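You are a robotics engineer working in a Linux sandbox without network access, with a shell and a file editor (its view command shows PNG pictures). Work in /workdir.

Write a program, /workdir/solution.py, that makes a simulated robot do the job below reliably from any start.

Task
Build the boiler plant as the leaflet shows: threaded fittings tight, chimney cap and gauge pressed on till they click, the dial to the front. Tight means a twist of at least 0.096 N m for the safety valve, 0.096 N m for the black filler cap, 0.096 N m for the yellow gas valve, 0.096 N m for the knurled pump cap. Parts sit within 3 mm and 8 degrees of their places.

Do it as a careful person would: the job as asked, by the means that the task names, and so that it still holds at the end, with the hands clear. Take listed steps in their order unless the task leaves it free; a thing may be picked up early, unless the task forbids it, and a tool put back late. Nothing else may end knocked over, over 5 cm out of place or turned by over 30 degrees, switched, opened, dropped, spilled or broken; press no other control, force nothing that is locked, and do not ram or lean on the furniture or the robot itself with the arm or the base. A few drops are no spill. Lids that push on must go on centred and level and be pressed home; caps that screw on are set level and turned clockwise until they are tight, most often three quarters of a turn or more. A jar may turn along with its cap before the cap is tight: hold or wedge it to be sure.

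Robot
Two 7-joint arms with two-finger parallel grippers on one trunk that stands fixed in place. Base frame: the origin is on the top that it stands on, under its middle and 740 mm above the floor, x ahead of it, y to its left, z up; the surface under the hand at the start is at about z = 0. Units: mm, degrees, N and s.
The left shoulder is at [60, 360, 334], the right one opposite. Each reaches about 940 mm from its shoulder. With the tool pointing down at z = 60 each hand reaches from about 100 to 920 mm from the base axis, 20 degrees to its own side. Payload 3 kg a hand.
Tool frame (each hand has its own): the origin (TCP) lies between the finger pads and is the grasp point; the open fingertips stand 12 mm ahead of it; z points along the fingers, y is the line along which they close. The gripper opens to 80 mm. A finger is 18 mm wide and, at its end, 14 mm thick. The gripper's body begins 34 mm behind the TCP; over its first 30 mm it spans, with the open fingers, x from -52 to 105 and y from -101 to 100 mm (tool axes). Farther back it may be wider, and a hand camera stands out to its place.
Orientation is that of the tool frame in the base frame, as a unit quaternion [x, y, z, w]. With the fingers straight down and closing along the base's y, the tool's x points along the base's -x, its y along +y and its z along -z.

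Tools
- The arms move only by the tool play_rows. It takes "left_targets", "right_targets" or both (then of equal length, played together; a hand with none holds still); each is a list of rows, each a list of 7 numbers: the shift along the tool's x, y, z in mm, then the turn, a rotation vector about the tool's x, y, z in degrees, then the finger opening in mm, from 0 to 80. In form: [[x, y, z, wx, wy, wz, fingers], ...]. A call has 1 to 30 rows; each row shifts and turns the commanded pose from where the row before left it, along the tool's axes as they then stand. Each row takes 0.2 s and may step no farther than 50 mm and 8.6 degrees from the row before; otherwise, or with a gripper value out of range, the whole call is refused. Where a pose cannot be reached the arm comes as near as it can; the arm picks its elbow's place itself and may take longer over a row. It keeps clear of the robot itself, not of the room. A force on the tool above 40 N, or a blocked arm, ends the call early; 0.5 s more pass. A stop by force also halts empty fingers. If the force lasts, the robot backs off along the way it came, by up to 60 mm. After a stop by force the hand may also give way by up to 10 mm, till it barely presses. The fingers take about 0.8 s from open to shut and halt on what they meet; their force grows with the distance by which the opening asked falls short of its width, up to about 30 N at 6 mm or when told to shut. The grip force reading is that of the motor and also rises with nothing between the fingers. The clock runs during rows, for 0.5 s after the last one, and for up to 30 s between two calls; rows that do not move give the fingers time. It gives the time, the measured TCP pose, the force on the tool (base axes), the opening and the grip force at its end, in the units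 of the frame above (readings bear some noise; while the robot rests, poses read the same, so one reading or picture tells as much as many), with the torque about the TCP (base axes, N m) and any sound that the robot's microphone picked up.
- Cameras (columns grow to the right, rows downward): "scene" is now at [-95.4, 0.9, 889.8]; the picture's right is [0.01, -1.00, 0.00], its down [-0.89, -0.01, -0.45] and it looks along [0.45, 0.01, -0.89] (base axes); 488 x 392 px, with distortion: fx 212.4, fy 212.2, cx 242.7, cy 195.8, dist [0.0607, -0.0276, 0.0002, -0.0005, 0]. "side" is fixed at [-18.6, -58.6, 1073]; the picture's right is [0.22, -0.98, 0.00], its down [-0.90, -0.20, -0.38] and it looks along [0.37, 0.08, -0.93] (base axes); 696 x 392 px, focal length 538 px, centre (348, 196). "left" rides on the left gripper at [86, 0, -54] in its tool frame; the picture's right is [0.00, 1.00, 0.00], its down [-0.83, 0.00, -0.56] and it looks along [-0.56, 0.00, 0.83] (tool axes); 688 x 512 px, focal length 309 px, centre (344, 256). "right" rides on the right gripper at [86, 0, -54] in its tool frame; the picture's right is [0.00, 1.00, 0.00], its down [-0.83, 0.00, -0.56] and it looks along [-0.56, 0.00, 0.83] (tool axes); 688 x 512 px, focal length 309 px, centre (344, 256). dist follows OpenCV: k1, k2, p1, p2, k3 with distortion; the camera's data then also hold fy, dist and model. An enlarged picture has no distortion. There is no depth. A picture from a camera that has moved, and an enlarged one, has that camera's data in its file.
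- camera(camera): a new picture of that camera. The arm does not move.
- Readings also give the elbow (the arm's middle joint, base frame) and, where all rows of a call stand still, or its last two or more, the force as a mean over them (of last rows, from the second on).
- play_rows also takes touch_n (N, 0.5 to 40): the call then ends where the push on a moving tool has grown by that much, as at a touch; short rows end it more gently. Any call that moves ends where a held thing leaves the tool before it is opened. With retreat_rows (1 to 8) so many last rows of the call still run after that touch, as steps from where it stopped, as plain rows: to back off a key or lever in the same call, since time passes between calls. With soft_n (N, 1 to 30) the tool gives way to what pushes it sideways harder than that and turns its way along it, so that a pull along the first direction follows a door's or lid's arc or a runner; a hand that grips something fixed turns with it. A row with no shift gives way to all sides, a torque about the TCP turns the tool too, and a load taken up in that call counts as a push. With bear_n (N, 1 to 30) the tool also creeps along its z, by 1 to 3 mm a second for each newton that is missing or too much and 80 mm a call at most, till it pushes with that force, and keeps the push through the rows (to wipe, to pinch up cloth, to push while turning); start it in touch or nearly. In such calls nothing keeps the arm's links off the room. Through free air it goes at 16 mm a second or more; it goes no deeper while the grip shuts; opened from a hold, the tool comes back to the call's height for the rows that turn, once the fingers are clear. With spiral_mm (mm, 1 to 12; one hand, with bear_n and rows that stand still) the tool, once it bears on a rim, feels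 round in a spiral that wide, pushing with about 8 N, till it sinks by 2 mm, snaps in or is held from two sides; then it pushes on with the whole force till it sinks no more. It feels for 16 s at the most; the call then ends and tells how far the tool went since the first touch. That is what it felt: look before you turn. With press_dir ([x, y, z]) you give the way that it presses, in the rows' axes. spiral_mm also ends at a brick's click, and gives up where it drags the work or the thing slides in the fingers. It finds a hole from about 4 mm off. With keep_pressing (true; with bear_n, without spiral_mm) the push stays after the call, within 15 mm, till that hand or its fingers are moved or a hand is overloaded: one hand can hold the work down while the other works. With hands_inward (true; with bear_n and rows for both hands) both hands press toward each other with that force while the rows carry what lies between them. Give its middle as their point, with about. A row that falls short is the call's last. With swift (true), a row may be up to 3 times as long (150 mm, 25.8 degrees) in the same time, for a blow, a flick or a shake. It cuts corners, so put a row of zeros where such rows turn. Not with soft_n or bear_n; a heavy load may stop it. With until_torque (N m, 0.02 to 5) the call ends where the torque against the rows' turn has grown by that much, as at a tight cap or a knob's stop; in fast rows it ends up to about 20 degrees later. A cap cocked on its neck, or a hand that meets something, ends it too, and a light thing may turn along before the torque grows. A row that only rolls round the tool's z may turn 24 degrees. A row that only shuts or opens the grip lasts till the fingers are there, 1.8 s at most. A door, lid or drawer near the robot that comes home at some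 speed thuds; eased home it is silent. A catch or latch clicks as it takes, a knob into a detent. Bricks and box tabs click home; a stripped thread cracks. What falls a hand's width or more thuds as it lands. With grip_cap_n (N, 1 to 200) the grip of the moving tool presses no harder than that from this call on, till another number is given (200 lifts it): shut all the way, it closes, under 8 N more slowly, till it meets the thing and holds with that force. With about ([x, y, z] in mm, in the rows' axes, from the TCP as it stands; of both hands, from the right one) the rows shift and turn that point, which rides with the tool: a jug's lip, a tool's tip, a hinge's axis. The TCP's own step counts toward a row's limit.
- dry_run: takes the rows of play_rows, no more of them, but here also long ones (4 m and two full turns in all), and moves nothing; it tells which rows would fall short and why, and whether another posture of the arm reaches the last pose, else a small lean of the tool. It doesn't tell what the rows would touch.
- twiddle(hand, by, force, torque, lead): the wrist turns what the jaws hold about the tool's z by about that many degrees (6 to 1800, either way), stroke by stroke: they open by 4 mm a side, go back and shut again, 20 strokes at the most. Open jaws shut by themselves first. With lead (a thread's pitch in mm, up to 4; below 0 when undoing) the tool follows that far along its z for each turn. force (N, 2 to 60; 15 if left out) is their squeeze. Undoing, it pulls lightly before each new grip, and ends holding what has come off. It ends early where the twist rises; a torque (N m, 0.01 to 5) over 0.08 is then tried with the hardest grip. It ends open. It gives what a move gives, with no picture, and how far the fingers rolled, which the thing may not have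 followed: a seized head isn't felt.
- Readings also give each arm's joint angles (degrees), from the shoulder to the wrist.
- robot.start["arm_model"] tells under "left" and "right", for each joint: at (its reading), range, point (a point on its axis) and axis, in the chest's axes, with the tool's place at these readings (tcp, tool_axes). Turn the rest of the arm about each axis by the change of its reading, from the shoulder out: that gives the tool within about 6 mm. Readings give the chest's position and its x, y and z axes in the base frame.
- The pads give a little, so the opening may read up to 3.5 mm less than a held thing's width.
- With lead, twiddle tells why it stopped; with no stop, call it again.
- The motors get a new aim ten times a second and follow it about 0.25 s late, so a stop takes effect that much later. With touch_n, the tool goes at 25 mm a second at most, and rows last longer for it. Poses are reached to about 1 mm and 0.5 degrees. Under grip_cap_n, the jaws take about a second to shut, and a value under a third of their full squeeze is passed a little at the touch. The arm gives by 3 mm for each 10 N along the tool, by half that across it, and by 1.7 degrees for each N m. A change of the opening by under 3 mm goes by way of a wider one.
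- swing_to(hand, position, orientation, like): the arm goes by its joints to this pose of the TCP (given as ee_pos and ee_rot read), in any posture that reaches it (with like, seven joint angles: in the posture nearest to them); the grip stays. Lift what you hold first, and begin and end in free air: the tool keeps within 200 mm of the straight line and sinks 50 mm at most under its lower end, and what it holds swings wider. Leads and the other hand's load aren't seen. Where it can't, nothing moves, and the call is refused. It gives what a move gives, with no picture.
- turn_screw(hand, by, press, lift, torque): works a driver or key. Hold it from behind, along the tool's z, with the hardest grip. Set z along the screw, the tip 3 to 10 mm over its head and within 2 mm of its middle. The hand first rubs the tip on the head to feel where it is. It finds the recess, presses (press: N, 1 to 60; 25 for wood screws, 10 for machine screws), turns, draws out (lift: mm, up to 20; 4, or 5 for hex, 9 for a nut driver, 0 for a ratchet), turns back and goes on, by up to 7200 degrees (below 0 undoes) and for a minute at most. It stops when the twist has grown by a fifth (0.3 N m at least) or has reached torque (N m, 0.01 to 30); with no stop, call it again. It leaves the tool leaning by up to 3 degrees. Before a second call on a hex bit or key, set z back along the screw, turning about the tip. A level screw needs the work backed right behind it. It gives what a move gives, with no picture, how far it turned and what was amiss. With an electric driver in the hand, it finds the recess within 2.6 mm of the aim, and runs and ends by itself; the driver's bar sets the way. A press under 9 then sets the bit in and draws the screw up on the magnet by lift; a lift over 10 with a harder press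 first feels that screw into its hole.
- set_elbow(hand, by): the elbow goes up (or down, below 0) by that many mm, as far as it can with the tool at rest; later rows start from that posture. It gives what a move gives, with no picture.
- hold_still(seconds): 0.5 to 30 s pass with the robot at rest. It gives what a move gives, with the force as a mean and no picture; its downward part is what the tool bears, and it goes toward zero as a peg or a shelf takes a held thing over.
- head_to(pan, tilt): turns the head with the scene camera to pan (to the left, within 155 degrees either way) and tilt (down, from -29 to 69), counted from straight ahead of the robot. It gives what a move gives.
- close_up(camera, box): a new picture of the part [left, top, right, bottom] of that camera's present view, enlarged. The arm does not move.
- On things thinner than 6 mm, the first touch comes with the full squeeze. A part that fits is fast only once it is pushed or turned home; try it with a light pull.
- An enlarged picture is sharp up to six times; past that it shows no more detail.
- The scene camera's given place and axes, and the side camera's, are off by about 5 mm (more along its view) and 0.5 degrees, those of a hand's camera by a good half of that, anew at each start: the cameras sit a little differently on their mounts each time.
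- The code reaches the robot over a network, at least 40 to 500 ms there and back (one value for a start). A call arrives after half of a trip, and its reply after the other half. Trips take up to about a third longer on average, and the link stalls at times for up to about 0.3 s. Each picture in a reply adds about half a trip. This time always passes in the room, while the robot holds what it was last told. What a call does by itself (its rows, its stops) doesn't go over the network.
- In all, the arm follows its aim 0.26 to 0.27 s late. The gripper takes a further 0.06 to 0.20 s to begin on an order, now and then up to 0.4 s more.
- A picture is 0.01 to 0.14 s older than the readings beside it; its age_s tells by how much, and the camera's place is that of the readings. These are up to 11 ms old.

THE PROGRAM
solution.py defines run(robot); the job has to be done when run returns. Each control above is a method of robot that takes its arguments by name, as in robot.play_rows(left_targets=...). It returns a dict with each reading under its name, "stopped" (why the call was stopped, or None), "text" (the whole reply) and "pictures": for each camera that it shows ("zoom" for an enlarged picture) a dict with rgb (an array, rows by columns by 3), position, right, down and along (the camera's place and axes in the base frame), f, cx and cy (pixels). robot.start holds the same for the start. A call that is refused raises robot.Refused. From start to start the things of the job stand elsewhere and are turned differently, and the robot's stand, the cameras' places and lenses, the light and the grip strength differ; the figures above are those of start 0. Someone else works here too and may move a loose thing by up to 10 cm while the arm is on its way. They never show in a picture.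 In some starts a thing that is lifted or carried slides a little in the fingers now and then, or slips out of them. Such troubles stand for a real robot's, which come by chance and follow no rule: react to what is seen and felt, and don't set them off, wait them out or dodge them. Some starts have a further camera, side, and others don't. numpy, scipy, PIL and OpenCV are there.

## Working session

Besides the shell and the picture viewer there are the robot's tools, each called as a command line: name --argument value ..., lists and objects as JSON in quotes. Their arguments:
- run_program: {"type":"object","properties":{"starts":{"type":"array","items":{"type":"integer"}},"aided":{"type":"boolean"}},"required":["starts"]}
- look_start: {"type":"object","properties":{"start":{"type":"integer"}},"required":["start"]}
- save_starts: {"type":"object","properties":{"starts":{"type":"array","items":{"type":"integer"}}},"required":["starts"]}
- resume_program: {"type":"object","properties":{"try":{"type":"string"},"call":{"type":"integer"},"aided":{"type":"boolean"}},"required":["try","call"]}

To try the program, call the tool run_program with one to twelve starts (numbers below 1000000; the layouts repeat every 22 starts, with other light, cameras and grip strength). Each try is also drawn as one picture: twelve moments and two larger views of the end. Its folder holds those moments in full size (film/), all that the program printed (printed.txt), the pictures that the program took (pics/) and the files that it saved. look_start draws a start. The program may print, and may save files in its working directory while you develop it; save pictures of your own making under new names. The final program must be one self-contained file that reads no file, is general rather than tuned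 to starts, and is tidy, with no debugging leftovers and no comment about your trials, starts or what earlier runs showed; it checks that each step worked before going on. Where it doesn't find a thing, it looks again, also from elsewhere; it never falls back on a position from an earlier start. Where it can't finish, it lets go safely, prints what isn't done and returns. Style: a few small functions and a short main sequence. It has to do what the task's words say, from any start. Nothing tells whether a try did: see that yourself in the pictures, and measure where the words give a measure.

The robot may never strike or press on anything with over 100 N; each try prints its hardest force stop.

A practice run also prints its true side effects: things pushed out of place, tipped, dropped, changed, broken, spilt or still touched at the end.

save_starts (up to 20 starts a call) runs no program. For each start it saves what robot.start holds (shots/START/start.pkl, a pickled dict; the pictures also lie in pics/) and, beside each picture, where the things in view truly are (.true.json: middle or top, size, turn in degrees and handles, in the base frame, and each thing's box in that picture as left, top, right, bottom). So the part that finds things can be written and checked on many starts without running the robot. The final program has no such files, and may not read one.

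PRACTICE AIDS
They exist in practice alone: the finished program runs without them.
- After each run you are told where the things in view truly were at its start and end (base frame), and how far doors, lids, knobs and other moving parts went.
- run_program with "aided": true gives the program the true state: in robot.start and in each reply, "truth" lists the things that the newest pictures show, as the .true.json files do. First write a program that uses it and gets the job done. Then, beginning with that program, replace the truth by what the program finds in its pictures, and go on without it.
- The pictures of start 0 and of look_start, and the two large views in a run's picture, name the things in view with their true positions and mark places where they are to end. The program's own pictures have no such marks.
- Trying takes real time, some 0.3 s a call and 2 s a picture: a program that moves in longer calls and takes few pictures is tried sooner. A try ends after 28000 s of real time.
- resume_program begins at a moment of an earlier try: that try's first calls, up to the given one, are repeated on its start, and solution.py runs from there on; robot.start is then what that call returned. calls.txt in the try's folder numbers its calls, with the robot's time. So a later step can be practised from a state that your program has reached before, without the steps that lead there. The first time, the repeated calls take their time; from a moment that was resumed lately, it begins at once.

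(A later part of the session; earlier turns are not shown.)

```bash
cd /workdir && cat src/25_room.py src/40_arm.py src/45_view.py
```

```text
# ---------------------------------------------------------------- room to move

LENS = shift(86, 0, -54) @ turn("y", -34) @ turn("z", 90)
PALM = Shape(block(WHITE, 18, 96, -44, -34), block(WHITE, 20, 102, -101, -40), block(BLACK, 12, 17, -77, -41, shift(-41)))
WRIST = Shape(block(BLACK, 14, 22, -12.5, 12.5, shift(91, 0, -63) @ turn("y", -33)), rod(WHITE, 46, -160, -101),
              block(BLACK, 34, 15, -97, -76, shift(54)), block(WHITE, 32, 45, -146, -104, shift(y=-45)))
FINGER = Shape(block(BLACK, 9, 7.35, -6, 12, shift(y=7.35)), block(WHITE, 10, 6.5, -14, -4, shift(y=14.5)),
               block(WHITE, 10.5, 7.25, -34, -14, shift(y=19.25)))
BODY_POINTS = np.concatenate([PALM.underside(6), WRIST.underside(10)])
FINGER_POINTS = FINGER.underside(3.5)
POSTS = np.array([(60, 360, 80), (60, -360, 80), (10, 290, 70), (10, -290, 70), (0, 0, 62)])
POST_BALLS = np.array([(x, y, z, r) for x, y, r in POSTS for z in range(15, 100 if x == 10 else 400, 50)])
MARGINS = np.array([0, 1, 2, 3, 5, 8, 13, 20])
CORNER, EXTENT = np.array([-250, -900]), np.array([1150, 1800])


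def finger_poses(opening):
    return turn("z", [0, 180]) @ shift(y=opening / 2)


def finger_points(opening):
    return carry(finger_poses(opening), FINGER_POINTS).reshape(-1, 3)


def hand_points(opening):
    return np.concatenate([BODY_POINTS, finger_points(opening)])


def post_room(points):
    """How far the nearest of these points stays from the robot's own posts."""
    return np.min([np.hypot(points[..., 0] - x, points[..., 1] - y).min(-1) - r for x, y, r in POSTS], axis=0)


@lru_cache(60)
def height_patch(shape, pose):
    """A body from above: its first cell, and for each margin its height (in quarter mm) within that margin."""
    points = carry(np.reshape(pose, (4, 4)), shape.cloud)
    cells = np.clip(np.round(points[:, :2] - CORNER).astype(int), 25, EXTENT - 26)
    first = cells.min(0) - 22
    layers = [np.zeros(cells.max(0) - first + 23, np.int16)]
    np.maximum.at(layers[0], tuple((cells - first).T), (4 * points[:, 2]).astype(np.int16))
    layers[0] = cv2.morphologyEx(layers[0], cv2.MORPH_CLOSE, np.ones((3, 3), np.uint8))
    for r in np.diff(MARGINS):
        layers.append(cv2.dilate(layers[-1], cv2.getStructuringElement(cv2.MORPH_ELLIPSE, (2 * r + 1, 2 * r + 1))))
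    return first, np.stack(layers, -1)


class Relief:
    """The table from above, with the things found on it and a least height for what is not known yet."""

    def __init__(self, without=(), more=(), floor=0):
        self.heights = np.full((*EXTENT, len(MARGINS)), 4 * floor, np.int16)
        for thing, pose in [(t, t.pose) for t in standing() if t not in without] + list(more):
            (x, y), patch = height_patch(thing.shape, tuple(pose.ravel().round(3)))
            part = self.heights[x:x + len(patch), y:y + patch.shape[1]]
            np.maximum(part, patch, out=part)
        self.heights = self.heights.reshape(-1, len(MARGINS))

    def cells(self, points):
        x, y = (np.clip(points[..., k] + (0.5 - CORNER[k]), 0, EXTENT[k] - 1).astype(np.int32) for k in (0, 1))
        return x * EXTENT[1] + y

    def depth(self, points, margin=-1):
        """How far each point lies under the tops within a margin of it."""
        return self.heights[self.cells(points), margin] / 4 - points[..., 2]

    def room(self, poses, points):
        """For each pose, how near (up to the widest margin) the nearest of the points that it carries comes."""
        room, points = np.full(len(poses), float(MARGINS[-1])), points.astype("f4")
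        for first in range(0, len(poses), 100):
            moved = carry(poses[first:first + 100].astype("f4"), points)
            which, k = np.nonzero(self.depth(moved) > -MARGINS[-1])
            near = moved[which, k]
            above = near[:, 2:] - self.heights[self.cells(near)] / np.float32(4)
            np.minimum.at(room, first + which, np.minimum(above, MARGINS).max(1))
        return room


# ---------------------------------------------------------------- the arms

ARMS, READINGS = [], {}
TOOL_DOWN = turn("y", 180)


class Trouble(Exception):
    """A step did not work out."""


def paced(path, step=45):
    """Poses along a path, a row apart, eased at both ends."""
    far, turned = apart(path[:-1], path[1:])
    way = np.r_[0, np.cumsum(np.maximum(far / step, turned / 8) + 1e-6)]
    count = np.arange(int(way[-1]) + 3) + 0.5
    pace = np.minimum(np.minimum(count, count[::-1]), 2)
    at = np.interp(np.cumsum(pace) / pace.sum() * way[-1], way, np.arange(len(path)))
    k = np.minimum(at.astype(int), len(path) - 2)
    return blend(path[k], path[k + 1], at - k)


def ball_gap(balls, others):
    """The least gap between each set of balls (x, y, z, radius) and some others."""
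    between = np.linalg.norm(balls[..., None, :3] - others[:, :3], axis=-1) - balls[..., None, 3] - others[:, 3]
    return between.min((-1, -2))


class Arm:
    """One arm with its gripper and camera, and the part that it holds (with that part's pose in the hand)."""

    def __init__(self, robot, side):
        model, chest = robot.start["arm_model"][side], np.array(robot.start["chest position"])
        self.robot, self.side, self.opening, self.load, self.hold = robot, side, 80.0, None, None
        self.sign = 1 if side == "left" else -1
        self.zero, (self.low, self.high) = np.array(model["at"]), np.transpose(model["range"])
        self.joints, self.axes = model["point"] + chest, unit(np.array(model["axis"]))
        self.tool, self.mount = frame(model["tcp"] + chest, np.transpose(model["tool_axes"])), HERE

    def reads(self, name):
        return np.array(READINGS[f"{self.side}_{name}"], float)

    @property
    def pose(self):
        return frame(self.reads("ee_pos"), Rotation.from_quat(self.reads("ee_rot")).as_matrix())

    @property
    def other(self):
        return ARMS[ARMS[0] is self]

    def links(self, angles):
        """How each link has moved from the model's posture at these joint angles."""
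        turned = spin(((angles - self.zero)[..., None] * self.axes).reshape(-1, 3)).reshape(-1, 7, 4, 4)
        links = frame(self.joints) @ turned @ frame(-self.joints)
        for k in range(1, 7):
            links[:, k] = links[:, k - 1] @ links[:, k]
        return links

    def solve(self, poses):
        """Joint angles for each pose, and their strain: 0 is easy, from 10 on the pose is out of reach."""
        toward = poses[:, :3, 3] - 207 * poses[:, :3, 2] - self.joints[0]
        bearing = np.degrees(np.arctan2(toward[:, 1], toward[:, 0]))
        upright = poses[:, :2, 1] * [-1, 1] - poses[:, 1::-1, 0]
        roll = (self.sign * (np.degrees(np.arctan2(*upright.T)) - bearing) + 225) % 360 - 225
        easy = np.column_stack([-self.sign * bearing, np.tile([5, 0, 120, 0, 60], (len(poses), 1)), roll.clip(-200, 110)])
        angles = easy.copy()
        for left in range(14, -1, -1):
            links = self.links(angles)
            tool = links[:, 6] @ self.tool
            miss = np.c_[(poses - tool)[:, :3, 3] / 7, rotvec(poses @ inv(tool))]
            axes, points = ((links[..., :3, :3] @ v[..., None])[..., 0] for v in (self.axes, self.joints))
            lever = np.radians(np.cross(axes, tool[:, None, :3, 3] - points - links[..., :3, 3])) / 7
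            rates = np.concatenate([lever, axes], 2)
            ease = (easy - angles) * [0.1, 0, 0.3, 0, 0.1, 0, 0] * (left > 4)
            pull = np.linalg.solve(rates.transpose(0, 2, 1) @ rates + 0.003 * np.eye(6),
                                   miss[..., None] - rates.transpose(0, 2, 1) @ ease[..., None])
            step = (rates @ pull)[..., 0] + ease
            angles = (angles + step / np.maximum(abs(step).max(1, keepdims=True) / 25, 1)).clip(self.low + 3, self.high - 3)
        spare = np.minimum(angles - self.low, self.high - angles)
        spare[:, 3] = np.minimum(spare[:, 3], angles[:, 3] - 30)
        strain = (np.maximum(1 - spare / 20, 0) ** 2).sum(1) * 8 + (angles[:, [2, 4]] ** 2).sum(1) / 8000
        return angles, strain + 100 * (np.linalg.norm(miss, axis=1) > 0.3)

    def balls(self, angles):
        """Balls (x, y, z, radius) that fill out the arm: upper arm, forearm, wrist, then the hand."""
        links = self.links(angles)
        joints = (links[..., :3, :3] @ self.joints[..., None])[..., 0] + links[..., :3, 3]
        chain = np.array([[2, 2, 0, 0], [0, 4, 0, 0], [0, 0, 4, 0], [0, 0, 3, 1], [0, 0, 2, 2], [0, 0, 1, 3], [0, 0, 0, 4]])
        hand = carry(links[:, 6] @ self.tool, [(0, 0, -205), (0, 0, -135), (0, -62, -90), (0, 62, -70), (0, 0, -70),
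                                               (88, 0, -66), (0, -35, -12), (0, 35, -12)])
        centres = np.concatenate([chain / 4 @ joints[:, [1, 2, 3, 4]], hand], 1)
        radii = [75, 75, 75, 70, 70, 70, 70, 62, 52, 62, 52, 52, 32, 34, 34]
        return np.concatenate([centres, np.broadcast_to(np.c_[radii], (len(links), len(radii), 1))], 2)

    @property
    def body(self):
        return self.balls(self.reads("joint angles"))[0]

    @property
    def solids(self):
        return [(PALM, self.pose)] + [(FINGER, pose) for pose in self.pose @ finger_poses(self.reads("opening"))]

    def strain(self, poses, relief):
        """Joint angles and strain for each pose, counting how near the arm comes to things and to the robot."""
        angles, strain = self.solve(poses)
        balls = self.balls(angles)[:, 2:8]
        around = balls[..., None, :3] + balls[..., None, 3:] * spread(14)
        posts = np.minimum(post_room(carry(poses, hand_points(60)[::12])), post_room(around[:, -1]) + 15)
        return angles, strain + np.maximum(26 - posts, 0) / 3 + np.maximum(relief.depth(around).max((1, 2)) + 20, 0) / 2

    def play(self, rows, **options):
        """Plays rows of any number; tells why they stopped, if they did."""
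        for first in range(0, len(rows), 30):
            READINGS.update(self.robot.play_rows(**{f"{self.side}_targets": rows[first:first + 30]}, **options))
            note("  play", self.side, len(rows), options or "", READINGS["stopped"] or "", self.pose[:3, 3], "F", self.reads("wrist_force"), "T", self.reads("torque"), "w", self.reads("opening"), *[l for l in READINGS["text"].splitlines() if ":" not in l[:22] or "sound" in l])  # dev
            if READINGS["stopped"]:
                return READINGS["stopped"]

    def follow(self, poses, **options):
        steps = inv(np.concatenate([[self.pose], poses[:-1]])) @ poses
        return self.play(np.c_[steps[:, :3, 3], rotvec(steps), np.full(len(steps), self.opening)].tolist(), **options)

    def go(self, goal, step=45, **options):
        """Moves straight to a pose."""
        return self.follow(paced(np.array([self.pose, goal]), step), **options)

    def settle(self, goal, within):
        """Takes out what the tool is still off a pose."""
        for _ in range(2):
            if not np.less(apart(self.pose, goal), (within, 0.4)).all():
                self.follow(np.array([goal, goal]))

    def grip(self, opening, **options):
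        self.opening = float(opening)
        self.play([[0.0] * 6 + [self.opening]], **options)
        return self.reads("opening")

    def route(self, goal, relief):
        """The way up, across and down to a pose, over whatever stands between, and the joint angles on it."""
        share, now = np.linspace(0, 1, 50), self.reads("joint angles")
        angles = now + share[:, None] * (self.solve(goal[None])[0] - now)
        path = self.links(angles)[:, 6] @ self.tool
        path = path @ blend(inv(path[0]) @ self.pose, inv(path[-1]) @ goal, share)
        points = hand_points(self.opening)
        if self.load:
            points = np.concatenate([points, carry(self.hold, self.load.shape.cloud[::10])])
        height = path[:, 2, 3] + np.maximum(relief.depth(carry(path, points)).max(1) + 16, 0)
        path[:, 2, 3] = np.minimum(np.maximum.accumulate(height), np.maximum.accumulate(height[::-1])[::-1])
        legs = [np.array([self.pose, path[0]]), path, np.array([path[-1], goal])]
        return np.concatenate([paced(leg) for leg in legs if leg is path or apart(*leg)[0] > 0.5]), angles

    def travel(self, goal, relief, shoo=True):
        """Moves to a pose by a free way, sending the other arm aside if it is in that way."""
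        path, angles = self.route(goal, relief)
        if shoo and ball_gap(self.balls(angles[2::3]), self.other.body).min() < 30:
            self.other.park(relief)
        stopped = self.follow(path)
        note("travel", self.side, *apart(self.pose, goal), angles[-1], self.reads("joint angles"))  # dev
        if not stopped and not np.less(apart(self.pose, goal), (1.5, 0.7)).all():
            stopped = self.follow(self.route(goal, relief)[0]) if apart(self.pose, goal)[0] > 10 else self.go(goal)
        if stopped or not np.less(apart(self.pose, goal), (5, 2.5)).all():
            raise Trouble(f"the {self.side} arm did not get where it should")

    def park(self, relief):
        self.travel(shift(370, 580 * self.sign, 360) @ turn("z", 35 * self.sign) @ TOOL_DOWN, relief, shoo=False)


# ---------------------------------------------------------------- views

class View:
    """A picture of a hand's camera: the whole, or enlarged round a point."""

    def __init__(self, arm, point=None, radius=None):
        self.arm, self.hand, self.offset = arm, arm.pose, np.zeros(3)
        self.robot_parts = [part for each in ARMS for part in each.solids] + [(WRIST, arm.other.pose)]
        self.arm_balls = np.concatenate([arm.body[:5], arm.other.body[:10], POST_BALLS])
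        if radius is None:
            picture = arm.robot.camera(camera=arm.side)["pictures"][arm.side]
        else:
            seen = carry(inv(arm.pose @ LENS @ arm.mount), [point])[0]
            half = np.clip(309 * radius * np.linalg.norm(seen) / seen[2] ** 2, 43, 256) * np.array([344 / 256, 1])
            centre = np.clip(309 * seen[:2] / seen[2] + [344, 256], half, [688, 512] - half)
            box = np.r_[centre - half, centre + half].round().astype(int).tolist()
            picture = arm.robot.close_up(camera=arm.side, box=box)["pictures"]["zoom"]
        self.rgb, self.f, self.centre = picture["rgb"], picture["f"], np.array([picture["cx"], picture["cy"]]) - 0.5
        self.given = frame(picture["position"], np.column_stack([picture[k] for k in ("right", "down", "along")]))
        keep_view(self)  # dev

    @property
    def pose(self):
        return frame(self.offset) @ self.given @ self.arm.mount

    @property
    def eye(self):
        return self.pose[:3, 3]

    def project(self, points):
        pose = self.pose.astype(points.dtype)
        seen = (points - pose[:3, 3]) @ pose[:3, :3]
        return seen[..., :2] * (self.f / np.maximum(seen[..., 2:], 1)) + self.centre.astype(points.dtype)


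def viewpoints(point, distances, slopes):
    """Tool poses from which the camera sees a point, and the directions from that point to the camera."""
    heading, slope, distance = np.array(list(itertools.product(range(0, 360, 15), slopes, distances)), float).T
    sight = (turn("z", heading) @ turn("y", slope))[:, :3, 0] * -1
    turned = turn("z", heading) @ turn("y", np.clip(slope - 64, -30, 8)) @ TOOL_DOWN
    return frame(point + sight * distance[:, None] - (turned @ LENS)[:, :3, 3]) @ turned, sight


def go_and_see(arms, point, relief, distances, slopes, dislike, shoo=True):
    """Brings one of the arms to where its camera has the best free sight of a point."""
    poses, sights = viewpoints(point, distances, slopes)
    choices = []
    for arm in arms:
        angles, strain = arm.strain(poses, relief)
        cost = strain + dislike(sights, (poses @ LENS)[:, :3, 3]) + abs(angles - arm.reads("joint angles")).max(1) / 150
        cost += np.maximum(relief.depth(carry(poses, hand_points(arm.opening)[::3])).max(1) + 18, 0) * 10
        choices += [(cost[k], arm.side, k, arm, angles[k]) for k in np.nonzero((strain < 8) & (cost < 40))[0]]
    tries = 0
    for _, _, k, arm, angles in sorted(choices):
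        way = np.linspace(arm.reads("joint angles"), angles, 12)[1:]
        if tries < 3 and (shoo or ball_gap(arm.balls(way), arm.other.body).min() > 25):
            try:
                arm.travel(poses[k], relief, shoo)
                return arm
            except Trouble:
                tries += 1
    return None


def unlike(earlier):
    """A dislike for sights near earlier ones."""
    return lambda sights, eyes: sum(6 * np.exp(-(angle(sights, e) / 40) ** 2) for e in earlier)


def survey(points, floor, distances, slopes, count):
    """Whole pictures of each point from several sides, taken from above a least height."""
    views, relief = [], Relief(floor=floor)
    for point in points:
        sights = []
        for _ in range(count):
            arm = go_and_see([ARMS[int(point[1] < 0)]], point, relief, distances, slopes, unlike(sights))
            if arm:
                views.append(View(arm))
                sights.append(views[-1].eye - point)
    return views


def close_look(point, radius, earlier, without=(), arms=ARMS, targets=None):
    """One more enlarged picture of a point, with a free sight and from another side than these; none if it can't be had."""
    bodies = [(thing.shape, thing.pose) for thing in standing() if thing not in without]
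    bodies += arms[0].other.solids if len(arms) == 1 else []
    quads = np.concatenate([carry(pose, shape.quads) for shape, pose in bodies])
    targets = point + radius / 4 * spread(6) * [1, 1, 0] if targets is None else targets

    def dislike(sights, eyes):
        blocked = np.mean([hidden(eyes, target, quads) for target in targets], axis=0)
        return 12 * blocked + unlike([eye - point for eye in earlier])(sights, eyes) + np.linalg.norm(eyes - point, axis=1) / 100

    distances = np.array([180, 240, 320]) + radius / 2
    arm = go_and_see(arms, point, Relief(), distances, [32, 45, 58], dislike, shoo=len(arms) > 1)
    return [View(arm, point, radius)] if arm else []
```

```bash
cd /workdir && cat src/50_edges.py src/60_grasp.py
```

```text
# ---------------------------------------------------------------- fitting outlines to the pictures' edges

def in_sight(view, points, things):
    """Which points show in a picture, with neither these things nor the robot in front of them."""
    uv, eye = view.project(points), view.eye
    shown = (uv > 3).all(1) & (uv < np.array(view.rgb.shape[1::-1]) - 4).all(1)
    rays, bodies = unit(points - eye), view.robot_parts + [(thing.shape, thing.pose) for thing in things]
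    for shape, pose in bodies:
        toward = carry(pose, [shape.middle])[0] - eye
        near = shown & (np.linalg.norm(np.cross(rays, toward), axis=1) < shape.radius)
        if near.any():
            back = inv(pose)
            shown[near] = ~hidden(carry(back, points[near]), carry(back, [eye])[0], shape.quads)
    toward = view.arm_balls[:, :3] - eye
    along = np.clip(rays @ toward.T, 0, np.linalg.norm(points - eye, axis=1)[:, None])
    return shown & (np.linalg.norm(rays[:, None] * along[..., None] - toward, axis=2) > view.arm_balls[:, 3]).all(1)


def visible_outline(thing, view, most=400):
    """Points of a thing's outline that show in a picture, the directions across them (own axes), and weights."""
    points, across, contour = thing.shape.outline(carry(inv(thing.pose), [view.eye])[0])
    uv = view.project(carry(thing.pose, points))
    keep = np.nonzero((uv > 3).all(1) & (uv < view.rgb.shape[1::-1]).all(1))[0]
    every = len(keep) // most + 1
    keep = keep[::every]
    keep = keep[in_sight(view, carry(thing.pose, points[keep]), standing())]
    return points[keep], across[keep], np.where(contour[keep], 0.1, 0.06), every


def edge_peaks(view, points, across, reach):
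    """For each outline point, the offsets (mm) and strengths of the picture's four best edges along it."""
    pixel = np.linalg.norm(points.mean(0) - view.eye) / view.f
    step = max(0.8 * pixel, reach / 20)
    count = max(np.ceil(reach / step), 2)
    t = np.arange(-count - 3, count + 4) * step
    sideways = np.cross(across, unit(points - view.eye)) * max(1.5 * pixel, 0.3)
    grid = (points[:, None] + sideways[:, None] * np.c_[[-1, 0, 1]])[:, :, None] + across[:, None, None] * t[:, None]
    uv = view.project(grid.reshape(len(points), -1, 3).astype("f4"))
    tone = cv2.remap(view.rgb, uv, None, cv2.INTER_LINEAR, borderMode=cv2.BORDER_REPLICATE).astype("f4")
    tone = (tone / (tone.mean(1, keepdims=True) + 25)).reshape(len(points), 3, len(t), 3)
    tone = (tone[:, :, :-2] + 2 * tone[:, :, 1:-1] + tone[:, :, 2:]) / 4
    line = tone.mean(1)
    slope = np.linalg.norm(line[:, 2:] - line[:, :-2], axis=2)
    skew = np.linalg.norm(tone[:, 2, 2:-2] - tone[:, 0, 2:-2], axis=2) * step / np.linalg.norm(sideways[0])
    left, mid, right = slope[:, :-2], slope[:, 1:-1], slope[:, 2:]
    clear = np.maximum(mid - 1.2 * skew - 0.02, 0)
    strength = clear / (clear + 0.12) * (mid > left) * (mid >= right)
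    offset = t[3:-3] + step * np.clip(0.5 * (right - left) / (2 * mid - left - right + 1e-6), -0.5, 0.5)
    best = np.argsort(-strength, axis=1)[:, :4]
    return np.take_along_axis(offset, best, 1), np.take_along_axis(strength, best, 1), np.full(len(points), pixel)


def settle_edges(rates, offsets, strengths, pixels, weights, stiffness, slack, reach):
    """The parameter step that moves the outline points onto edges, trusting ever nearer ones."""
    step = np.zeros(rates.shape[1])
    for width in np.geomspace(reach / 2, reach / 6, 8):
        width = np.hypot(width, 0.5 * pixels)[:, None]
        like = strengths * np.exp(-0.5 * ((offsets - (rates @ step)[:, None]) / width) ** 2)
        share = like / (like.sum(1, keepdims=True) + 0.25) * weights[:, None] / width ** 2
        normal = rates.T @ (rates * share.sum(1)[:, None]) + stiffness
        step = np.linalg.solve(normal, rates.T @ (share * offsets).sum(1) + stiffness @ slack)
    return step, like.max(1)


def play(across, up, tilt, yaw, axes=HERE):
    """The stiffness of a pose that is trusted to so many mm and degrees along and about these axes."""
    both = np.kron(np.eye(2), axes[:3, :3])
    return both @ np.diag(1 / np.r_[np.broadcast_to(across, 2), up, np.broadcast_to(tilt, 2), yaw] ** 2) @ both.T


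FLAT, LOOSE, FIXED = play(20, 0.02, 0.01, 10), play(8, 4, 10, 15), play(0.2, 0.2, 0.1, 0.1)


def fit_outlines(stiffness, views, reaches, mounts=None, most=400):
    """Moves things, each as freely as its stiffness allows, till their outlines lie on the pictures' edges.

    Each picture may shift a little, and the cameras' mounts move too if their stiffness is given.
    Returns for each thing how well its outline is borne out (0 to 1) and how many of its points showed.
    """
    things = list(stiffness)
    blocks = [stiffness[t] for t in things] + [FIXED * 1e6 if mounts is None else mounts] * 2 + [np.eye(3) / 0.3 ** 2] * len(views)
    moved, first = np.zeros(sum(map(len, blocks))), np.cumsum([0] + [len(b) for b in blocks])
    for view in views:
        view.offset = np.zeros(3)
    for number, reach in enumerate(reaches):
        if number < 2:
            outlines = [(i, j, *visible_outline(thing, view, most)) for i, thing in enumerate(things)
                        for j, view in enumerate(views)]
        rows, middles = [], [thing.middle for thing in things]
        for i, j, points, across, weights, every in (o for o in outlines if len(o[2]) > 3):
            view, pose = views[j], things[i].pose
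            points, across = carry(pose, points), across @ pose[:3, :3].T
            rates, lens = np.zeros((len(points), len(moved)), "f4"), view.pose[:3, :3]
            mount, own = first[len(things) + ARMS.index(view.arm)], first[len(things) + 2 + j]
            rates[:, first[i]:first[i] + 6] = np.c_[across, np.radians(np.cross(points - middles[i], across))]
            rates[:, mount:mount + 6] = -np.c_[across @ lens, np.radians(np.cross(points - view.eye, across)) @ lens]
            rates[:, own:own + 3] = -across
            rows.append((rates, *edge_peaks(view, points, across, reach), weights, np.tile([i, every], (len(points), 1))))
        if not rows:
            return dict.fromkeys(things, (0, 0))
        *data, owner = map(np.concatenate, zip(*rows))
        step, like = settle_edges(*data, block_diag(*blocks), -moved, reach)
        moved += step
        steps = np.split(step, first[1:-1])
        for thing, middle, part in zip(things, middles, steps):
            thing.pose = nudge(thing.pose, part, middle)
        for arm, part in zip(ARMS, steps[len(things):]):
            arm.mount = arm.mount @ frame(part[:3]) @ spin(part[3:])
        for view, part in zip(views, steps[len(things) + 2:]):
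            view.offset = view.offset + part
    borne, length = (np.bincount(owner[:, 0], w * owner[:, 1], len(things)) for w in (like, 1))
    return dict(zip(things, zip(borne / (length + 5), length)))


# ---------------------------------------------------------------- choosing grasps

Grasp = namedtuple("Grasp", "cost arm pose width opening goal")
Goal = namedtuple("Goal", "pose hosts depth finish")
RELEASE, BARRED = 5, 100
CHANCE = np.random.default_rng(1)


def ticks(half, step):
    return np.arange(-(half // step), half // step + 1) * step


def pad_places(face, points, width):
    """Where (x, z) the pads can close on a face without the hand meeting these points, and how widely they bear."""
    size, out = np.linalg.norm(face, axis=1).max(), abs(points[:, 1]) - width / 2
    across = ticks(size + 7, 1.3 + size / 12)
    aside = abs(points[:, 0] - across[:, None])
    fingers = (aside < 10.5) & (out > 0.6) & (out < 34)
    deepest = np.where(fingers, points[:, 2] - 13, np.where(aside < 20, points[:, 2] + 33.2, 99)).min(1)
    places = np.stack(np.broadcast_arrays(across[:, None], np.minimum(across - 3, deepest[:, None])), -1).reshape(-1, 2)
    on_pad = face[:, ::2] - places[:, None] - [0, 3]
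    weight = np.clip((9 - abs(on_pad).max(2)) / 4, 0, 1)[..., None]
    share = weight / (weight.sum(1, keepdims=True) + 1e-6)
    scatter = ((share * on_pad ** 2).sum(1) - (share * on_pad).sum(1) ** 2).sum(1)
    return places, np.minimum(np.sqrt(scatter + 0.5), 4.5) * weight.max((1, 2))


@lru_cache(None)
def holds(part):
    """Tool poses, in a part's frame, that hold it: each with its width, its flaw and a number for its direction."""
    found, skin = [], part.shape.skin(1.5 + part.shape.radius / 40)
    for (centre, width, high, broad), tilt in itertools.product(part.grips, range(-175, 181, 5)):
        turned = turn("y", tilt) @ TOOL_DOWN
        face = [(x, 0, z) for x in ticks(broad, 1 + broad / 6) for z in ticks(high, 1 + high / 8)]
        places, firm = pad_places(carry(inv(turned), face), carry(inv(centre @ turned), skin), width)
        places, firm = places[firm > 0.8], firm[firm > 0.8]
        tools = turned @ frame(np.insert(places, 1, 0, axis=1))
        flaw = 7 / firm + abs(tools[:, 0, 3]) * (0.05 + part.shape.area / 15000) + max(width - 66, 0) / 4
        drawn_back = tools[:, :3, 3] * -np.sign(turned[:3, 2].round(3))
        better = (drawn_back >= drawn_back[:, None] - 1).all(2) & (flaw < flaw[:, None] + 0.03)
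        rank = flaw - 0.02 * drawn_back.sum(1) + np.arange(len(flaw)) * 1e-7
        keep = ~(better & (rank < rank[:, None])).any(1)
        for flip in (0,) if part.round else (0, 180):
            found.append(np.broadcast_arrays(width, flaw[keep], len(found)) + (centre @ tools[keep] @ turn("z", flip),))
    return [np.concatenate(column) for column in zip(*found)]


def lean_costs(poses, tools, widths):
    """For each hold (rows) and each pose of the part (columns), what the tool's lean costs; the table bars some."""
    x, y, z, height = np.moveaxis(poses[:, 2] @ tools, 2, 0)
    lowest = np.minimum.reduce([12 * z - 9 * abs(x) - (widths[:, None] / 2 + 17) * abs(y),
                                -36 * z - 18 * abs(x) - 99 * abs(y), 100 * x - 50 * z - 22 * abs(y)])
    return 4 * (1 + z) + 2 * abs(x) + 5 * abs(y) + BARRED * ((z > -0.35) | (height + lowest < 0.9))


def reach_costs(poses, tools, leans, kinds, relief):
    """These lean costs plus the strain, for each arm; holds of one direction count alike."""
    k, t = np.nonzero(leans < BARRED)
    _, first, same = np.unique(kinds[k] * len(poses) + t, return_index=True, return_inverse=True)
    costs = np.array([leans, leans])
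    for arm, cost in zip(ARMS, costs if len(k) else []):
        strain = arm.strain(poses[t[first]] @ tools[k[first]], relief)[1][same]
        cost[k, t] += strain + BARRED * (strain > 8)
    return costs


def room_costs(tools, opening, relief, wanted=True):
    """For each wanted tool pose, what the nearness of things to the hand costs."""
    room, free = np.zeros(len(tools)), np.ones(len(tools), bool) & wanted
    room[free] = relief.room(tools[free], finger_points(opening))
    room[room > 0.9] = np.minimum(room[room > 0.9], 0.6 * relief.room(tools[room > 0.9], BODY_POINTS) + 0.2)
    return np.where(room > 0.9, 5 / room.clip(0.9), BARRED)


def with_room_to_turn(costs, goal):
    """Costs of stances round a part's axis, raised for a part to be screwed where the hand can't turn clockwise."""
    ahead = [np.roll(costs, k, -1).clip(0, 12) for k in range(costs.shape[-1] // 6 + 1)]
    return costs + (np.mean(np.maximum.accumulate(ahead), axis=0) - ahead[0]) / 2 * (goal.finish == "screw")


def plan(part, goal, limit, relief, whim):
    """The cheapest grasp under a limit with which an arm can take a part to a goal."""
    twins = turn("z", np.degrees(np.arctan2(part.pose[2, 1], part.pose[2, 0])) * part.round) @ part.twins
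    (widths, flaws, kinds, tools), both = holds(part), (part.pose @ twins, goal.pose() @ part.twins)
    leans = [lean_costs(poses, tools, widths) for poses in both]
    keep = flaws + leans[0].min(1) + leans[1].min(1) + 2 < limit
    widths, flaws, kinds, tools = widths[keep], flaws[keep], kinds[keep], tools[keep]
    taking, setting = (reach_costs(poses, tools, lean[keep], kinds, relief) for poses, lean in zip(both, leans))
    taking += flaws[:, None] + whim * CHANCE.random((2, kinds.max(initial=0) + 1, len(twins)))[:, kinds]
    floors, best, budget = (taking.min(2) + setting.min(2)).min(0) + 1.5, None, 600
    for k in np.argsort(floors):
        budget -= 10 if best else 1
        if floors[k] > limit or budget < 0:
            break
        room = room_costs(both[1] @ tools[k], widths[k] + RELEASE, relief, setting[:, k].min(0) < limit)
        costs = taking[:, k] + with_room_to_turn(setting[:, k] + room, goal).min(1, keepdims=True)
        for opening in np.minimum(widths[k] + [16, 7], 80):
            total = costs + 8 / (opening - widths[k])
            total += room_costs(both[0] @ tools[k], opening, relief, total.min(0) < limit)
            side, twin = np.unravel_index(total.argmin(), total.shape)
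            if total.min() < limit:
                limit = total.min()
                best = Grasp(limit, ARMS[side], twins[twin] @ tools[k], widths[k], opening, goal)
    return best


def first_plan(part, goals, whim=0):
    """The cheapest grasp toward the first of these goals that there is one for."""
    relief = Relief([part])
    return next(filter(None, (plan(part, goal, limit + whim, relief, whim) for goal in goals for limit in (7, 30))), None)


def final_goal(part):
    return Goal(lambda: part.place, [host for host, _ in part.seat], part.depth, part.finish)


def holder_goals(part):
    """The part's holder, if it has one, that is free, and the part does not stand upright in or near it."""
    if part.holder is None or apart(frame(part.pose[:3, 3]), frame((RACK.pose @ part.holder)[:3, 3]))[0] < 6 * part.pose[2, 2]:
        return []
    free = Relief([part, RACK]).depth(carry(RACK.pose @ part.holder, part.shape.cloud), 3).max() < 0
    return [Goal(lambda: RACK.pose @ part.holder, [RACK], 8, None)] * int(free)


def free_spots(part):
    """Three flat spots off the bedplate that have room round them for the hand; a board's edge gives the most."""
    relief, spots = Relief([part]), bench_grid(15, (170, -450), (560, 520)).reshape(-1, 3)
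    spots[:, 2], ring = relief.depth(spots, 0), bench_grid(12, (-132, -132), (133, 133)).reshape(-1, 3)
    reach, heights = np.linalg.norm(ring, axis=1), relief.depth(spots[:, None] + ring, 5)
    cost = np.sqrt((np.maximum(heights + 10 - reach / 20, 0) ** 2).mean(1)) + np.maximum(150 - post_room(spots[:, None]), 0) / 5
    under = relief.depth(spots[:, None] + (part.shape.radius + 3) * np.r_[SIGHTS, SIGHTS / 2] * [1, 1, 0], 0)
    cost += BARRED * ((abs(under) > 0.6).any(1) | (spots[:, 2] > 11)) + abs(spots - [300, 0, 0]).sum(1) / 100
    cost += BARRED * (abs(carry(inv(PLATE.pose), spots)) < [170, 120, 99]).all(1)
    for _ in range(3):
        spot = spots[cost.argmin()]
        cost += BARRED * (np.linalg.norm(spots - spot, axis=1) < 150)
        yield spot


def table_goals(part):
    """Poses at free spots for a part: upright ones, then lying ones, or for one on its head, tipping ones."""
    spots, lying = list(free_spots(part)), SIDES[2:{1: 6, 2: 4}.get(len(part.twins), 3)]
    lying = turn("y", 120) if part.pose[2, 2] < -0.8 else lying[np.argmax(lying[:, 2, :3] @ part.pose[2, :3])]
    for side in [HERE] if part.pose[2, 2] > 0.8 else [HERE, lying]:
        for spot, heading in itertools.product(spots, [0] if part.round and side is HERE else range(0, 360, 45)):
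            pose = turn("z", heading) @ side @ frame(-part.shape.middle)
            pose = frame(spot - UP * carry(pose, part.shape.corners)[:, 2].min()) @ pose
            yield Goal(lambda pose=pose: pose, [], 0, None)


def leads_on(part, goal):
    """Whether a part that has come to this goal could go on to its place or its holder, or be stood up."""
    now, part.pose = part.pose, goal.pose()
    upright = itertools.islice(table_goals(part), 0 if part.pose[2, 2] > 0.8 else 2)
    onward = first_plan(part, [final_goal(part), *holder_goals(part), *upright])
    part.pose = now
    return onward


def grasp_aside(part, whim=0):
    """The grasp that takes a part to its holder or to a free spot, where it can be taken afresh."""
    steps = (first_plan(part, [goal], whim) for goal in itertools.chain(holder_goals(part), table_goals(part)))
    return next((step for step in steps if step and (step.goal.hosts or part.pose[2, 2] < -0.8 or leads_on(part, step.goal))), None)


def next_grasp(part, whim):
    return first_plan(part, [final_goal(part)], whim) or grasp_aside(part, whim)


def in_the_way(part):
    """Whether a loose part lies on the bedplate, or so near that the plant would shut it in."""
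    x, y, _ = abs(carry(inv(PLATE.pose) @ part.pose, part.shape.corners)).T
    gap = np.maximum(x - 140, y - 90).min()
    if not 5 < gap < 110:
        return gap <= 5
    earlier = {each: each.pose for each in PARTS[:PARTS.index(part)]}
    for each in earlier:
        each.pose = each.pose if each.built else each.place
    way_out = first_plan(part, [final_goal(part), *itertools.islice(table_goals(part), 1)])
    for each, pose in earlier.items():
        each.pose = pose
    return not way_out or way_out.cost > 20
```

```bash
cd /workdir && cat src/70_skills.py dev/hooks.py dev/m_t1.py build.sh dev/m_survey.py dev/p4.py dev/lib.py
```

```text
# ---------------------------------------------------------------- taking and setting parts

SEATED = play(1.5, 0.5, 0.4, 1)


def stand_up(part, views):
    """Takes a part that seems nearly upright to be just that."""
    if angle(part.pose[:3, 2], UP) < 4:
        part.pose = frame(part.middle) @ turn("z", rotvec(part.pose)[2]) @ frame(-part.shape.middle)
        return fit_outlines({part: play(3, 3, 0.3, 10)}, views, (2, 1))


def inspect(part):
    """Looks closely at a loose part from two sides and settles its pose; returns the pictures."""
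    views, expected = [], part.pose
    for _ in range(2):
        views += close_look(part.middle, part.shape.radius + 18, [view.eye for view in views], [part])
    part.pose = None
    for view in views:
        read_colours(view, standing())
    if not views or not settle_on(part, expected, views):
        part.pose = expected
        raise Trouble(f"the {part.name} is not where it was")
    stand_up(part, views)
    note("inspect", part.name, part.trust, off(part, expected))  # dev
    return views


def pick(part, grasp, views):
    """Comes over a part, makes sure that it is still there, and takes it."""
    arm, inside = grasp.arm, carry(inv(grasp.pose), part.shape.cloud)
    back = shift(z=inside[abs(inside[:, 0]) < 15, 2].min() - 22)
    arm.opening = grasp.opening
    arm.travel(part.pose @ grasp.pose @ back, Relief())
    view, expected = View(arm, part.middle, part.shape.radius + 12), part.pose
    near = play(3, 1, 1, 0.1 if part.round else 3)
    support = fit_outlines({part: near}, [view], (3, 1.5))[part][0]
    note("hover", part.name, support, off(part, expected))  # dev
    if support < 0.15:
        raise Trouble(f"the {part.name} is not under the hand")
    fit_outlines({part: near}, views + [view], (2, 1))
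    note("  joint", off(part, expected))  # dev
    goal = part.pose @ grasp.pose
    if arm.go(goal, 5, touch_n=5) and apart(arm.pose, goal)[0] > 3:
        arm.go(arm.pose @ back)
        raise Trouble(f"the hand met something on its way to the {part.name}")
    arm.settle(goal, 0.8)
    x, _, z = (inv(arm.pose) @ goal)[:3, 3]
    width = arm.grip(0)
    note("gripped", part.name, width, grasp.width, x, z, arm.reads("grip_force"))  # dev
    if not -4.5 < width - grasp.width < 2.5:
        arm.grip(max(grasp.opening, min(width + 6, 80)))
        arm.go(arm.pose @ back)
        raise Trouble(f"the fingers did not close on the {part.name} as they should")
    arm.load, arm.hold, part.pose = part, shift(x, 0, z) @ inv(grasp.pose), None
    arm.go(shift(z=25) @ arm.pose, 10)


def sight_load(arm, goal, helped, reaches):
    """Finds how the held part lies in the hand and where its hosts are, from the hands' cameras."""
    part, tip = arm.load, goal.pose()[:3, 3] + UP * goal.depth
    part.pose = expected = arm.pose @ arm.hold
    centre, radius = (tip + part.middle) / 2, part.shape.radius + 25
    views = [View(each, centre, radius) for each in ([arm, arm.other] if helped else [arm])]
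    before = {host: host.pose for host in goal.hosts}  # dev
    in_hand = play((3, 0.4), 3, (1.5, 6), 2, arm.pose)
    support = fit_outlines({part: in_hand, **{host: SEATED for host in goal.hosts}}, views, reaches)
    note("sight", part.name, "%.2f %d" % support[part], (inv(arm.pose) @ part.pose @ inv(expected) @ arm.pose)[:3, 3], rotvec(inv(arm.pose) @ part.pose @ inv(expected) @ arm.pose), *["| %s %.2f %s" % (h.name, support[h][0], off(h, before[h])) for h in goal.hosts], [v.offset for v in views])  # dev
    arm.hold, part.pose = inv(arm.pose) @ part.pose, None


def put(arm, grasp):
    """Brings the held part to its goal, sets it there and lets go."""
    part, goal, relief = arm.load, grasp.goal, Relief()
    twists = turn("z", range(0, 360, 5)) if part.round else part.twins
    tools = goal.pose() @ twists @ inv(arm.hold)
    costs = room_costs(tools, grasp.width + RELEASE, relief) + arm.strain(tools, relief)[1] + 5 * abs(tools[:, 2, 1])
    twist = twists[with_room_to_turn(costs, goal).argmin()]

    def above(height):
        return shift(z=height) @ goal.pose() @ twist @ inv(arm.hold)

    arm.travel(above(goal.depth + 14), relief)
    mouth = goal.pose()[:3, 3] + UP * (goal.depth + 3)
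    helped = close_look(mouth, part.shape.radius + 25, [(arm.pose @ LENS)[:3, 3]], arms=[arm.other], targets=mouth + np.outer([0, 15], UP))
    sight_load(arm, goal, helped, (6, 3, 1.5, 1))
    arm.go(above(goal.depth + 4), 5)
    sight_load(arm, goal, helped, (2, 1))
    arm.go(above(goal.depth + 3), 5)
    arm.settle(above(goal.depth + 3), 0.4)
    note("aligned", (inv(above(0)) @ arm.pose)[:3, 3], rotvec(inv(above(0)) @ arm.pose))  # dev
    arm.go(above(-2), 2, touch_n=5)
    short = (arm.pose - above(0))[2, 3]
    note("lowered", part.name, (arm.pose - above(0))[:3, 3])  # dev
    down = (-arm.pose[2, :3]).tolist()
    if short > 1.2 and not goal.finish:
        arm.play([[0.0] * 7] * 10, bear_n=8, spiral_mm=3, press_dir=down)
        note("spiral", part.name, (arm.pose - above(0))[:3, 3])  # dev
    if goal.finish:
        finish(arm, part, goal, above)
    part.pose, arm.load = arm.pose @ arm.hold, None
    arm.grip(grasp.width + RELEASE)
    inside = carry(arm.hold, part.shape.cloud)
    arm.go(arm.pose @ shift(z=inside[abs(inside[:, 0]) < 15, 2].min() - 22), 10)
    views = [View(each, part.middle, part.shape.radius + 25) for each in ([arm, arm.other] if helped else [arm])]
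    support = fit_outlines({part: play(2, 2, 2, 2), **{host: SEATED for host in goal.hosts}}, views, (4, 2, 1))
    note("placed", part.name, support[part][0], off(part, goal.pose() @ twist))  # dev


# dev hooks
import time as _time, pickle as _pickle, os as _os
np.set_printoptions(suppress=True, linewidth=200, precision=2)
_T0 = _time.time(); _LOG = []; _COUNT = [0]; QUIET = False


def note(*words):
    text = " ".join(("%.2f" % w) if isinstance(w, (float, np.floating)) else str(w) for w in words)
    if _os.path.basename(_os.getcwd()) == "workdir":
        if not QUIET: print(text)
        return
    with open("log.txt", "a") as f:
        f.write("[%4d cpu%4d t%6.1f] %s\n" % (_time.time() - _T0, _time.process_time(), READINGS.get("time", 0), text))


def keep_view(view):
    _os.makedirs("views", exist_ok=True)
    view.number = _COUNT[0]; _COUNT[0] += 1
    d = {k: v for k, v in view.__dict__.items() if k not in ("arm", "rgb", "robot_parts", "colours")}
    d["parts"] = [([PALM, FINGER, WRIST].index(s), p) for s, p in view.robot_parts]
    d.update(side=view.arm.side, png=cv2.imencode(".png", view.rgb, [cv2.IMWRITE_PNG_COMPRESSION, 1])[1], mount=view.arm.mount,
             world={t.name: t.pose for t in FURNITURE + PARTS}, load=[(a.side, a.load and a.load.name, a.hold, a.pose) for a in ARMS])
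    _pickle.dump(d, open("views/%04d.pkl" % view.number, "wb"))
    note("view", view.number, view.arm.side, "f", int(view.f), view.eye)


def save_state(path):
    _pickle.dump(dict(poses={t.name: t.pose for t in FURNITURE + PARTS}, built=[t.name for t in PARTS if t.built], mounts=[a.mount for a in ARMS],
                      gains=[a.gains for a in ARMS], bench=BENCH.copy()), open(path, "wb"))


def load_state(path):
    d = _pickle.load(open(path, "rb"))
    for t in FURNITURE + PARTS:
        t.pose, t.built = d["poses"][t.name], t.name in d["built"]
    for a, m, g in zip(ARMS, d["mounts"], d["gains"]):
        a.mount, a.gains = m, g
    BENCH[:] = d["bench"]


class Counted:
    def __init__(self, robot):
        self.robot, self.start, self.count, self.Refused = robot, robot.start, 0, robot.Refused

    def __getattr__(self, name):
        def call(**kw):
            self.count += 1
            return getattr(self.robot, name)(**kw)
        return call


def off(part, pose):
    """Error of a part against a pose, for the log."""
    d = inv(pose) @ part.pose
    return "d%s tilt %.1f yaw %.1f" % (d[:3, 3].round(2), angle(d[:3, 2], UP), rotvec(d)[2])


def finish(arm, part, goal, above):
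    down = (-arm.pose[2, :3]).tolist()
    if goal.finish == "click":
        for n in (5, 10, 15, 20, 25, 30):
            arm.play([[0.0] * 7] * 6, bear_n=n, press_dir=down)
            note("pressed", n, (arm.pose - above(0))[:3, 3])
    else:
        arm.play([[0.0] * 7] * 6, bear_n=4, press_dir=down)
        note("pressed", (arm.pose - above(0))[:3, 3])


def run(robot):
    n = int(_os.getcwd().split("start")[-1])
    READINGS.update(robot.start)
    ARMS[:] = [Arm(robot, "left"), Arm(robot, "right")]
    load_state(f"/workdir/data/state{n}.pkl")
    todo = {3: PARTS[:5], 9: [PUMP, WATER, GAS, WING, RAM], 10: [BURNER, GAS, GAS_PIPE, GAS_VALVE], 19: [LEFT_SADDLE, RIGHT_SADDLE, BOILER, CHIMNEY, CHIMNEY_CAP, GAUGE]}[n]
    for part in todo:
        try:
            views = inspect(part)
            grasp = next_grasp(part, 0)
            note("PLAN", part.name, grasp.cost, grasp.arm.side, grasp.width, grasp.opening, grasp.pose[:3, 3], angle(grasp.pose[:3, 2], -UP), [h.name for h in grasp.goal.hosts])
            pick(part, grasp, views)
            put(grasp.arm, grasp)
            part.built = True
        except Trouble as e:
            note("TROUBLE", e)
#!/bin/bash
# build.sh [main file]: dev build with hooks; build.sh final: tidy build
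cd /workdir
if [ "$1" = final ]; then cat src/*.py | grep -v '# dev$' > solution.py
elif [ -n "$1" ]; then cat $(ls src/*.py | grep -v 90_main) dev/hooks.py $1 > solution.py
else cat src/*.py dev/hooks.py > solution.py; fi
python3 -m py_compile solution.py && wc -l solution.py


def run(robot):
    READINGS.update(robot.start)
    ARMS[:] = [Arm(robot, "left"), Arm(robot, "right")]
    for arm in ARMS:
        arm.go(shift(z=max(320 - arm.pose[2, 3], 0)) @ arm.pose)
    pts = np.array([(360, 270, 0), (360, -270, 0)], float)
    survey(pts, 280, [420, 480], [55, 65, 75], 3)
    LEAFLET.shape = Shape(block(PAPER, 140, 310, 0, 275)); LEAFLET.pose = shift(610, 0, 0)
    pts = np.array([(230, -430, 0), (490, -400, 0), (440, -130, 0), (220, -150, 0), (220, 150, 0), (440, 130, 0), (490, 430, 0), (230, 470, 0)], float)
    survey(pts, 100, [290, 340], [52, 62], 2)
    robot.head_to(pan=150, tilt=-29)
exec(open('/workdir/dev/lib.py').read())
boot(0); QUIET='-v' not in sys.argv
for n in map(int,[a for a in sys.argv[1:] if a!='-v']):
    reset(); V=load_views('/workdir/runs/'+RUNS[n]); tr=truth(n); t0=time.process_time()
    find_furniture(V[:6]); t1=time.process_time()
    for v in V: read_colours(v,[])
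    LEAFLET.pose=improve(LEAFLET,LEAFLET.pose[None],V,[8,15,0,0,0,2])[0][0]
    s=fit_outlines(dict.fromkeys(FURNITURE,FLAT),V,[8,4,2],play(3,3,.3,.3),200)
    print(n,'%.1fs'%(t1-t0),*['%s %.0f %.2f;'%(t.pose[:2,3].round(),rotvec(t.pose)[2],s[t][0]) for t in FURNITURE],BENCH.ravel())
    find_parts(PARTS,V); print('  %.1fs'%(time.process_time()-t1),end=' ')
    if LEFT_SADDLE in tr and np.linalg.norm(LEFT_SADDLE.middle-tr[LEFT_SADDLE]['centre'])>30: LEFT_SADDLE.pose,RIGHT_SADDLE.pose=RIGHT_SADDLE.pose,LEFT_SADDLE.pose
    ims=[]
    for t in PARTS:
        tilt=angle(t.pose[:3,2],UP); e=''
        if t in tr:
            d=np.linalg.norm(t.middle-tr[t]['centre']); dt=abs(tilt-tr[t]['tilt']); dy=same_pose(t,t.pose,true_pose(t,tr[t])) if tr[t]['tilt']<3 else 0
            if d>3 or dt>5 or dy>6: e='%s d%.0f t%.0f/%.0f y%.0f;'%(t.name,d,tilt,tr[t]['tilt'],dy); print(e,end=' ')
        for v in V: pass
        vs=sorted([v for v in V if in_sight(v,t.middle[None]+[[0,0,5],[9,9,0],[-9,-9,0]],[]).all()],key=lambda v:np.linalg.norm(v.eye-t.middle))
        ims.append(crop(vs[0],t.middle,t.shape.radius*1.15+3,[t],190,'%s %.2f %.2f'%(('!' if e else '')+t.name[:7],*t.trust)) if vs else np.zeros((190,190,3),'u1'))
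    print(); mont(ims,10,f'/workdir/tmp/f{n}.png')
    pickle.dump(({t.name:t.pose for t in standing()},[a.mount for a in ARMS]),open(f'/workdir/data/found{n}.pkl','wb'))
    save_state(f'/workdir/data/state{n}.pkl')
import glob, sys, pickle, json, time
sys.path.insert(0,'/workdir/dev')
from mont import *
for _f in sorted(glob.glob('/workdir/src/*.py'))+['/workdir/dev/hooks.py']: exec(compile(open(_f).read(),_f,'exec'))
class Fake:
    def __init__(s,n=0): s.start=pickle.load(open(f'/workdir/shots/{n}/start.pkl','rb'))
def boot(n=0):
    r=Fake(n); READINGS.update(r.start); ARMS[:]=[Arm(r,'left'),Arm(r,'right')]; return r
BY={t.name:t for t in FURNITURE+PARTS}
def load_view(path):
    d=pickle.load(open(path,'rb')); v=View.__new__(View); v.__dict__.update(d); v.rgb=cv2.imdecode(d['png'],1); del v.png
    v.arm=ARMS[d['side']=='right']; return v
def load_views(run): return [load_view(p) for p in sorted(glob.glob(run+'/views/*.pkl'))]
_lv=load_view
def load_view(path):
    v=_lv(path)
    if hasattr(v,'parts'): v.robot_parts=[([PALM,FINGER,WRIST][k],p) for k,p in v.parts]
    else:
        v.robot_parts=[(PALM,v.hand)]+[(FINGER,p) for p in v.hand@finger_poses(v.opening)]
        v.arm_balls=np.concatenate([v.beside,POST_BALLS])
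    return v
TRUE={'boiler bedplate':PLATE,'ceramic burner':BURNER,'copper boiler':BOILER,'steam dome':DOME,'black chimney':CHIMNEY,'red gas tank':GAS,'blue water tank':WATER,'hand pump':PUMP,'wing valve':WING,'pump ram':RAM,'yellow gas pipe':GAS_PIPE,'white feed pipe':FEED_PIPE,'blue water pipe':WATER_PIPE,'safety valve':SAFETY,'black filler cap':FILLER,'boiler saddle':LEFT_SADDLE}
def truth(n):
    out={}
    for f in glob.glob(f'/workdir/shots/{n%22}/pics/*.true.json'):
        for t in json.load(open(f))['things']:
            if t['name'] not in TRUE: continue
            th=TRUE[t['name']]
            if th is LEFT_SADDLE and th in out and out[th]['centre']!=t['centre']: th=RIGHT_SADDLE
            out[th]=t
    return out
def true_pose(th,t): return frame(t['centre'])@turn('z',t['yaw'])@frame(-th.shape.middle)
def reset():
    BENCH[:]=[[70,-680],[760,760]]
    for t in FURNITURE+PARTS: t.pose=None
    for a in ARMS: a.mount=HERE
def draw(v,things=None,k=1):
    im=cv2.resize(v.rgb,None,fx=k,fy=k,interpolation=cv2.INTER_CUBIC) if k!=1 else v.rgb.copy()
    for t in things or standing():
        p,*_=visible_outline(t,v,2000)
        for u in (v.project(carry(t.pose,p))+.5)*k-.5: cv2.circle(im,tuple(int(round(x*8)) for x in u),4,(0,255,255),-1,16,3)
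    return im
def crop(v,p,rad,things=None,px=200,tag=''):
    u=v.project(np.array([p],float))[0]; z=px/2/(rad*v.f/np.linalg.norm(p-v.eye))
    M=np.array([[-z,0,px/2+z*u[0]],[0,-z,px/2+z*u[1]]]); im=cv2.convertScaleAbs(cv2.warpAffine(v.rgb,M,(px,px),flags=cv2.INTER_CUBIC),alpha=1.25)
    for t in things or []:
        q,*_=visible_outline(t,v,600)
        if len(q):
            for w in v.project(carry(t.pose,q))@M[:,:2].T+M[:,2]: cv2.circle(im,tuple(int(round(x*8)) for x in w),4,(0,255,255),-1,16,3)
    return label(im,tag) if tag else im
RUNS={0:'013_start0',2:'013_start2',**{n:f'014_start{n}' for n in (1,3,4,5,6,7,8,9,10,15,18,19)}}
def gainmap(v,m):
    g=GAINS[m][v.colours].reshape(v.rgb.shape[:2]); im=np.stack([np.clip(-g,0,1)*160,np.clip(g,0,1)*255,(v.colours.reshape(g.shape)>=COVERED*HUE_COUNT.prod())*120],-1)
    return (im*.75+v.rgb*.25).astype('u1')
```

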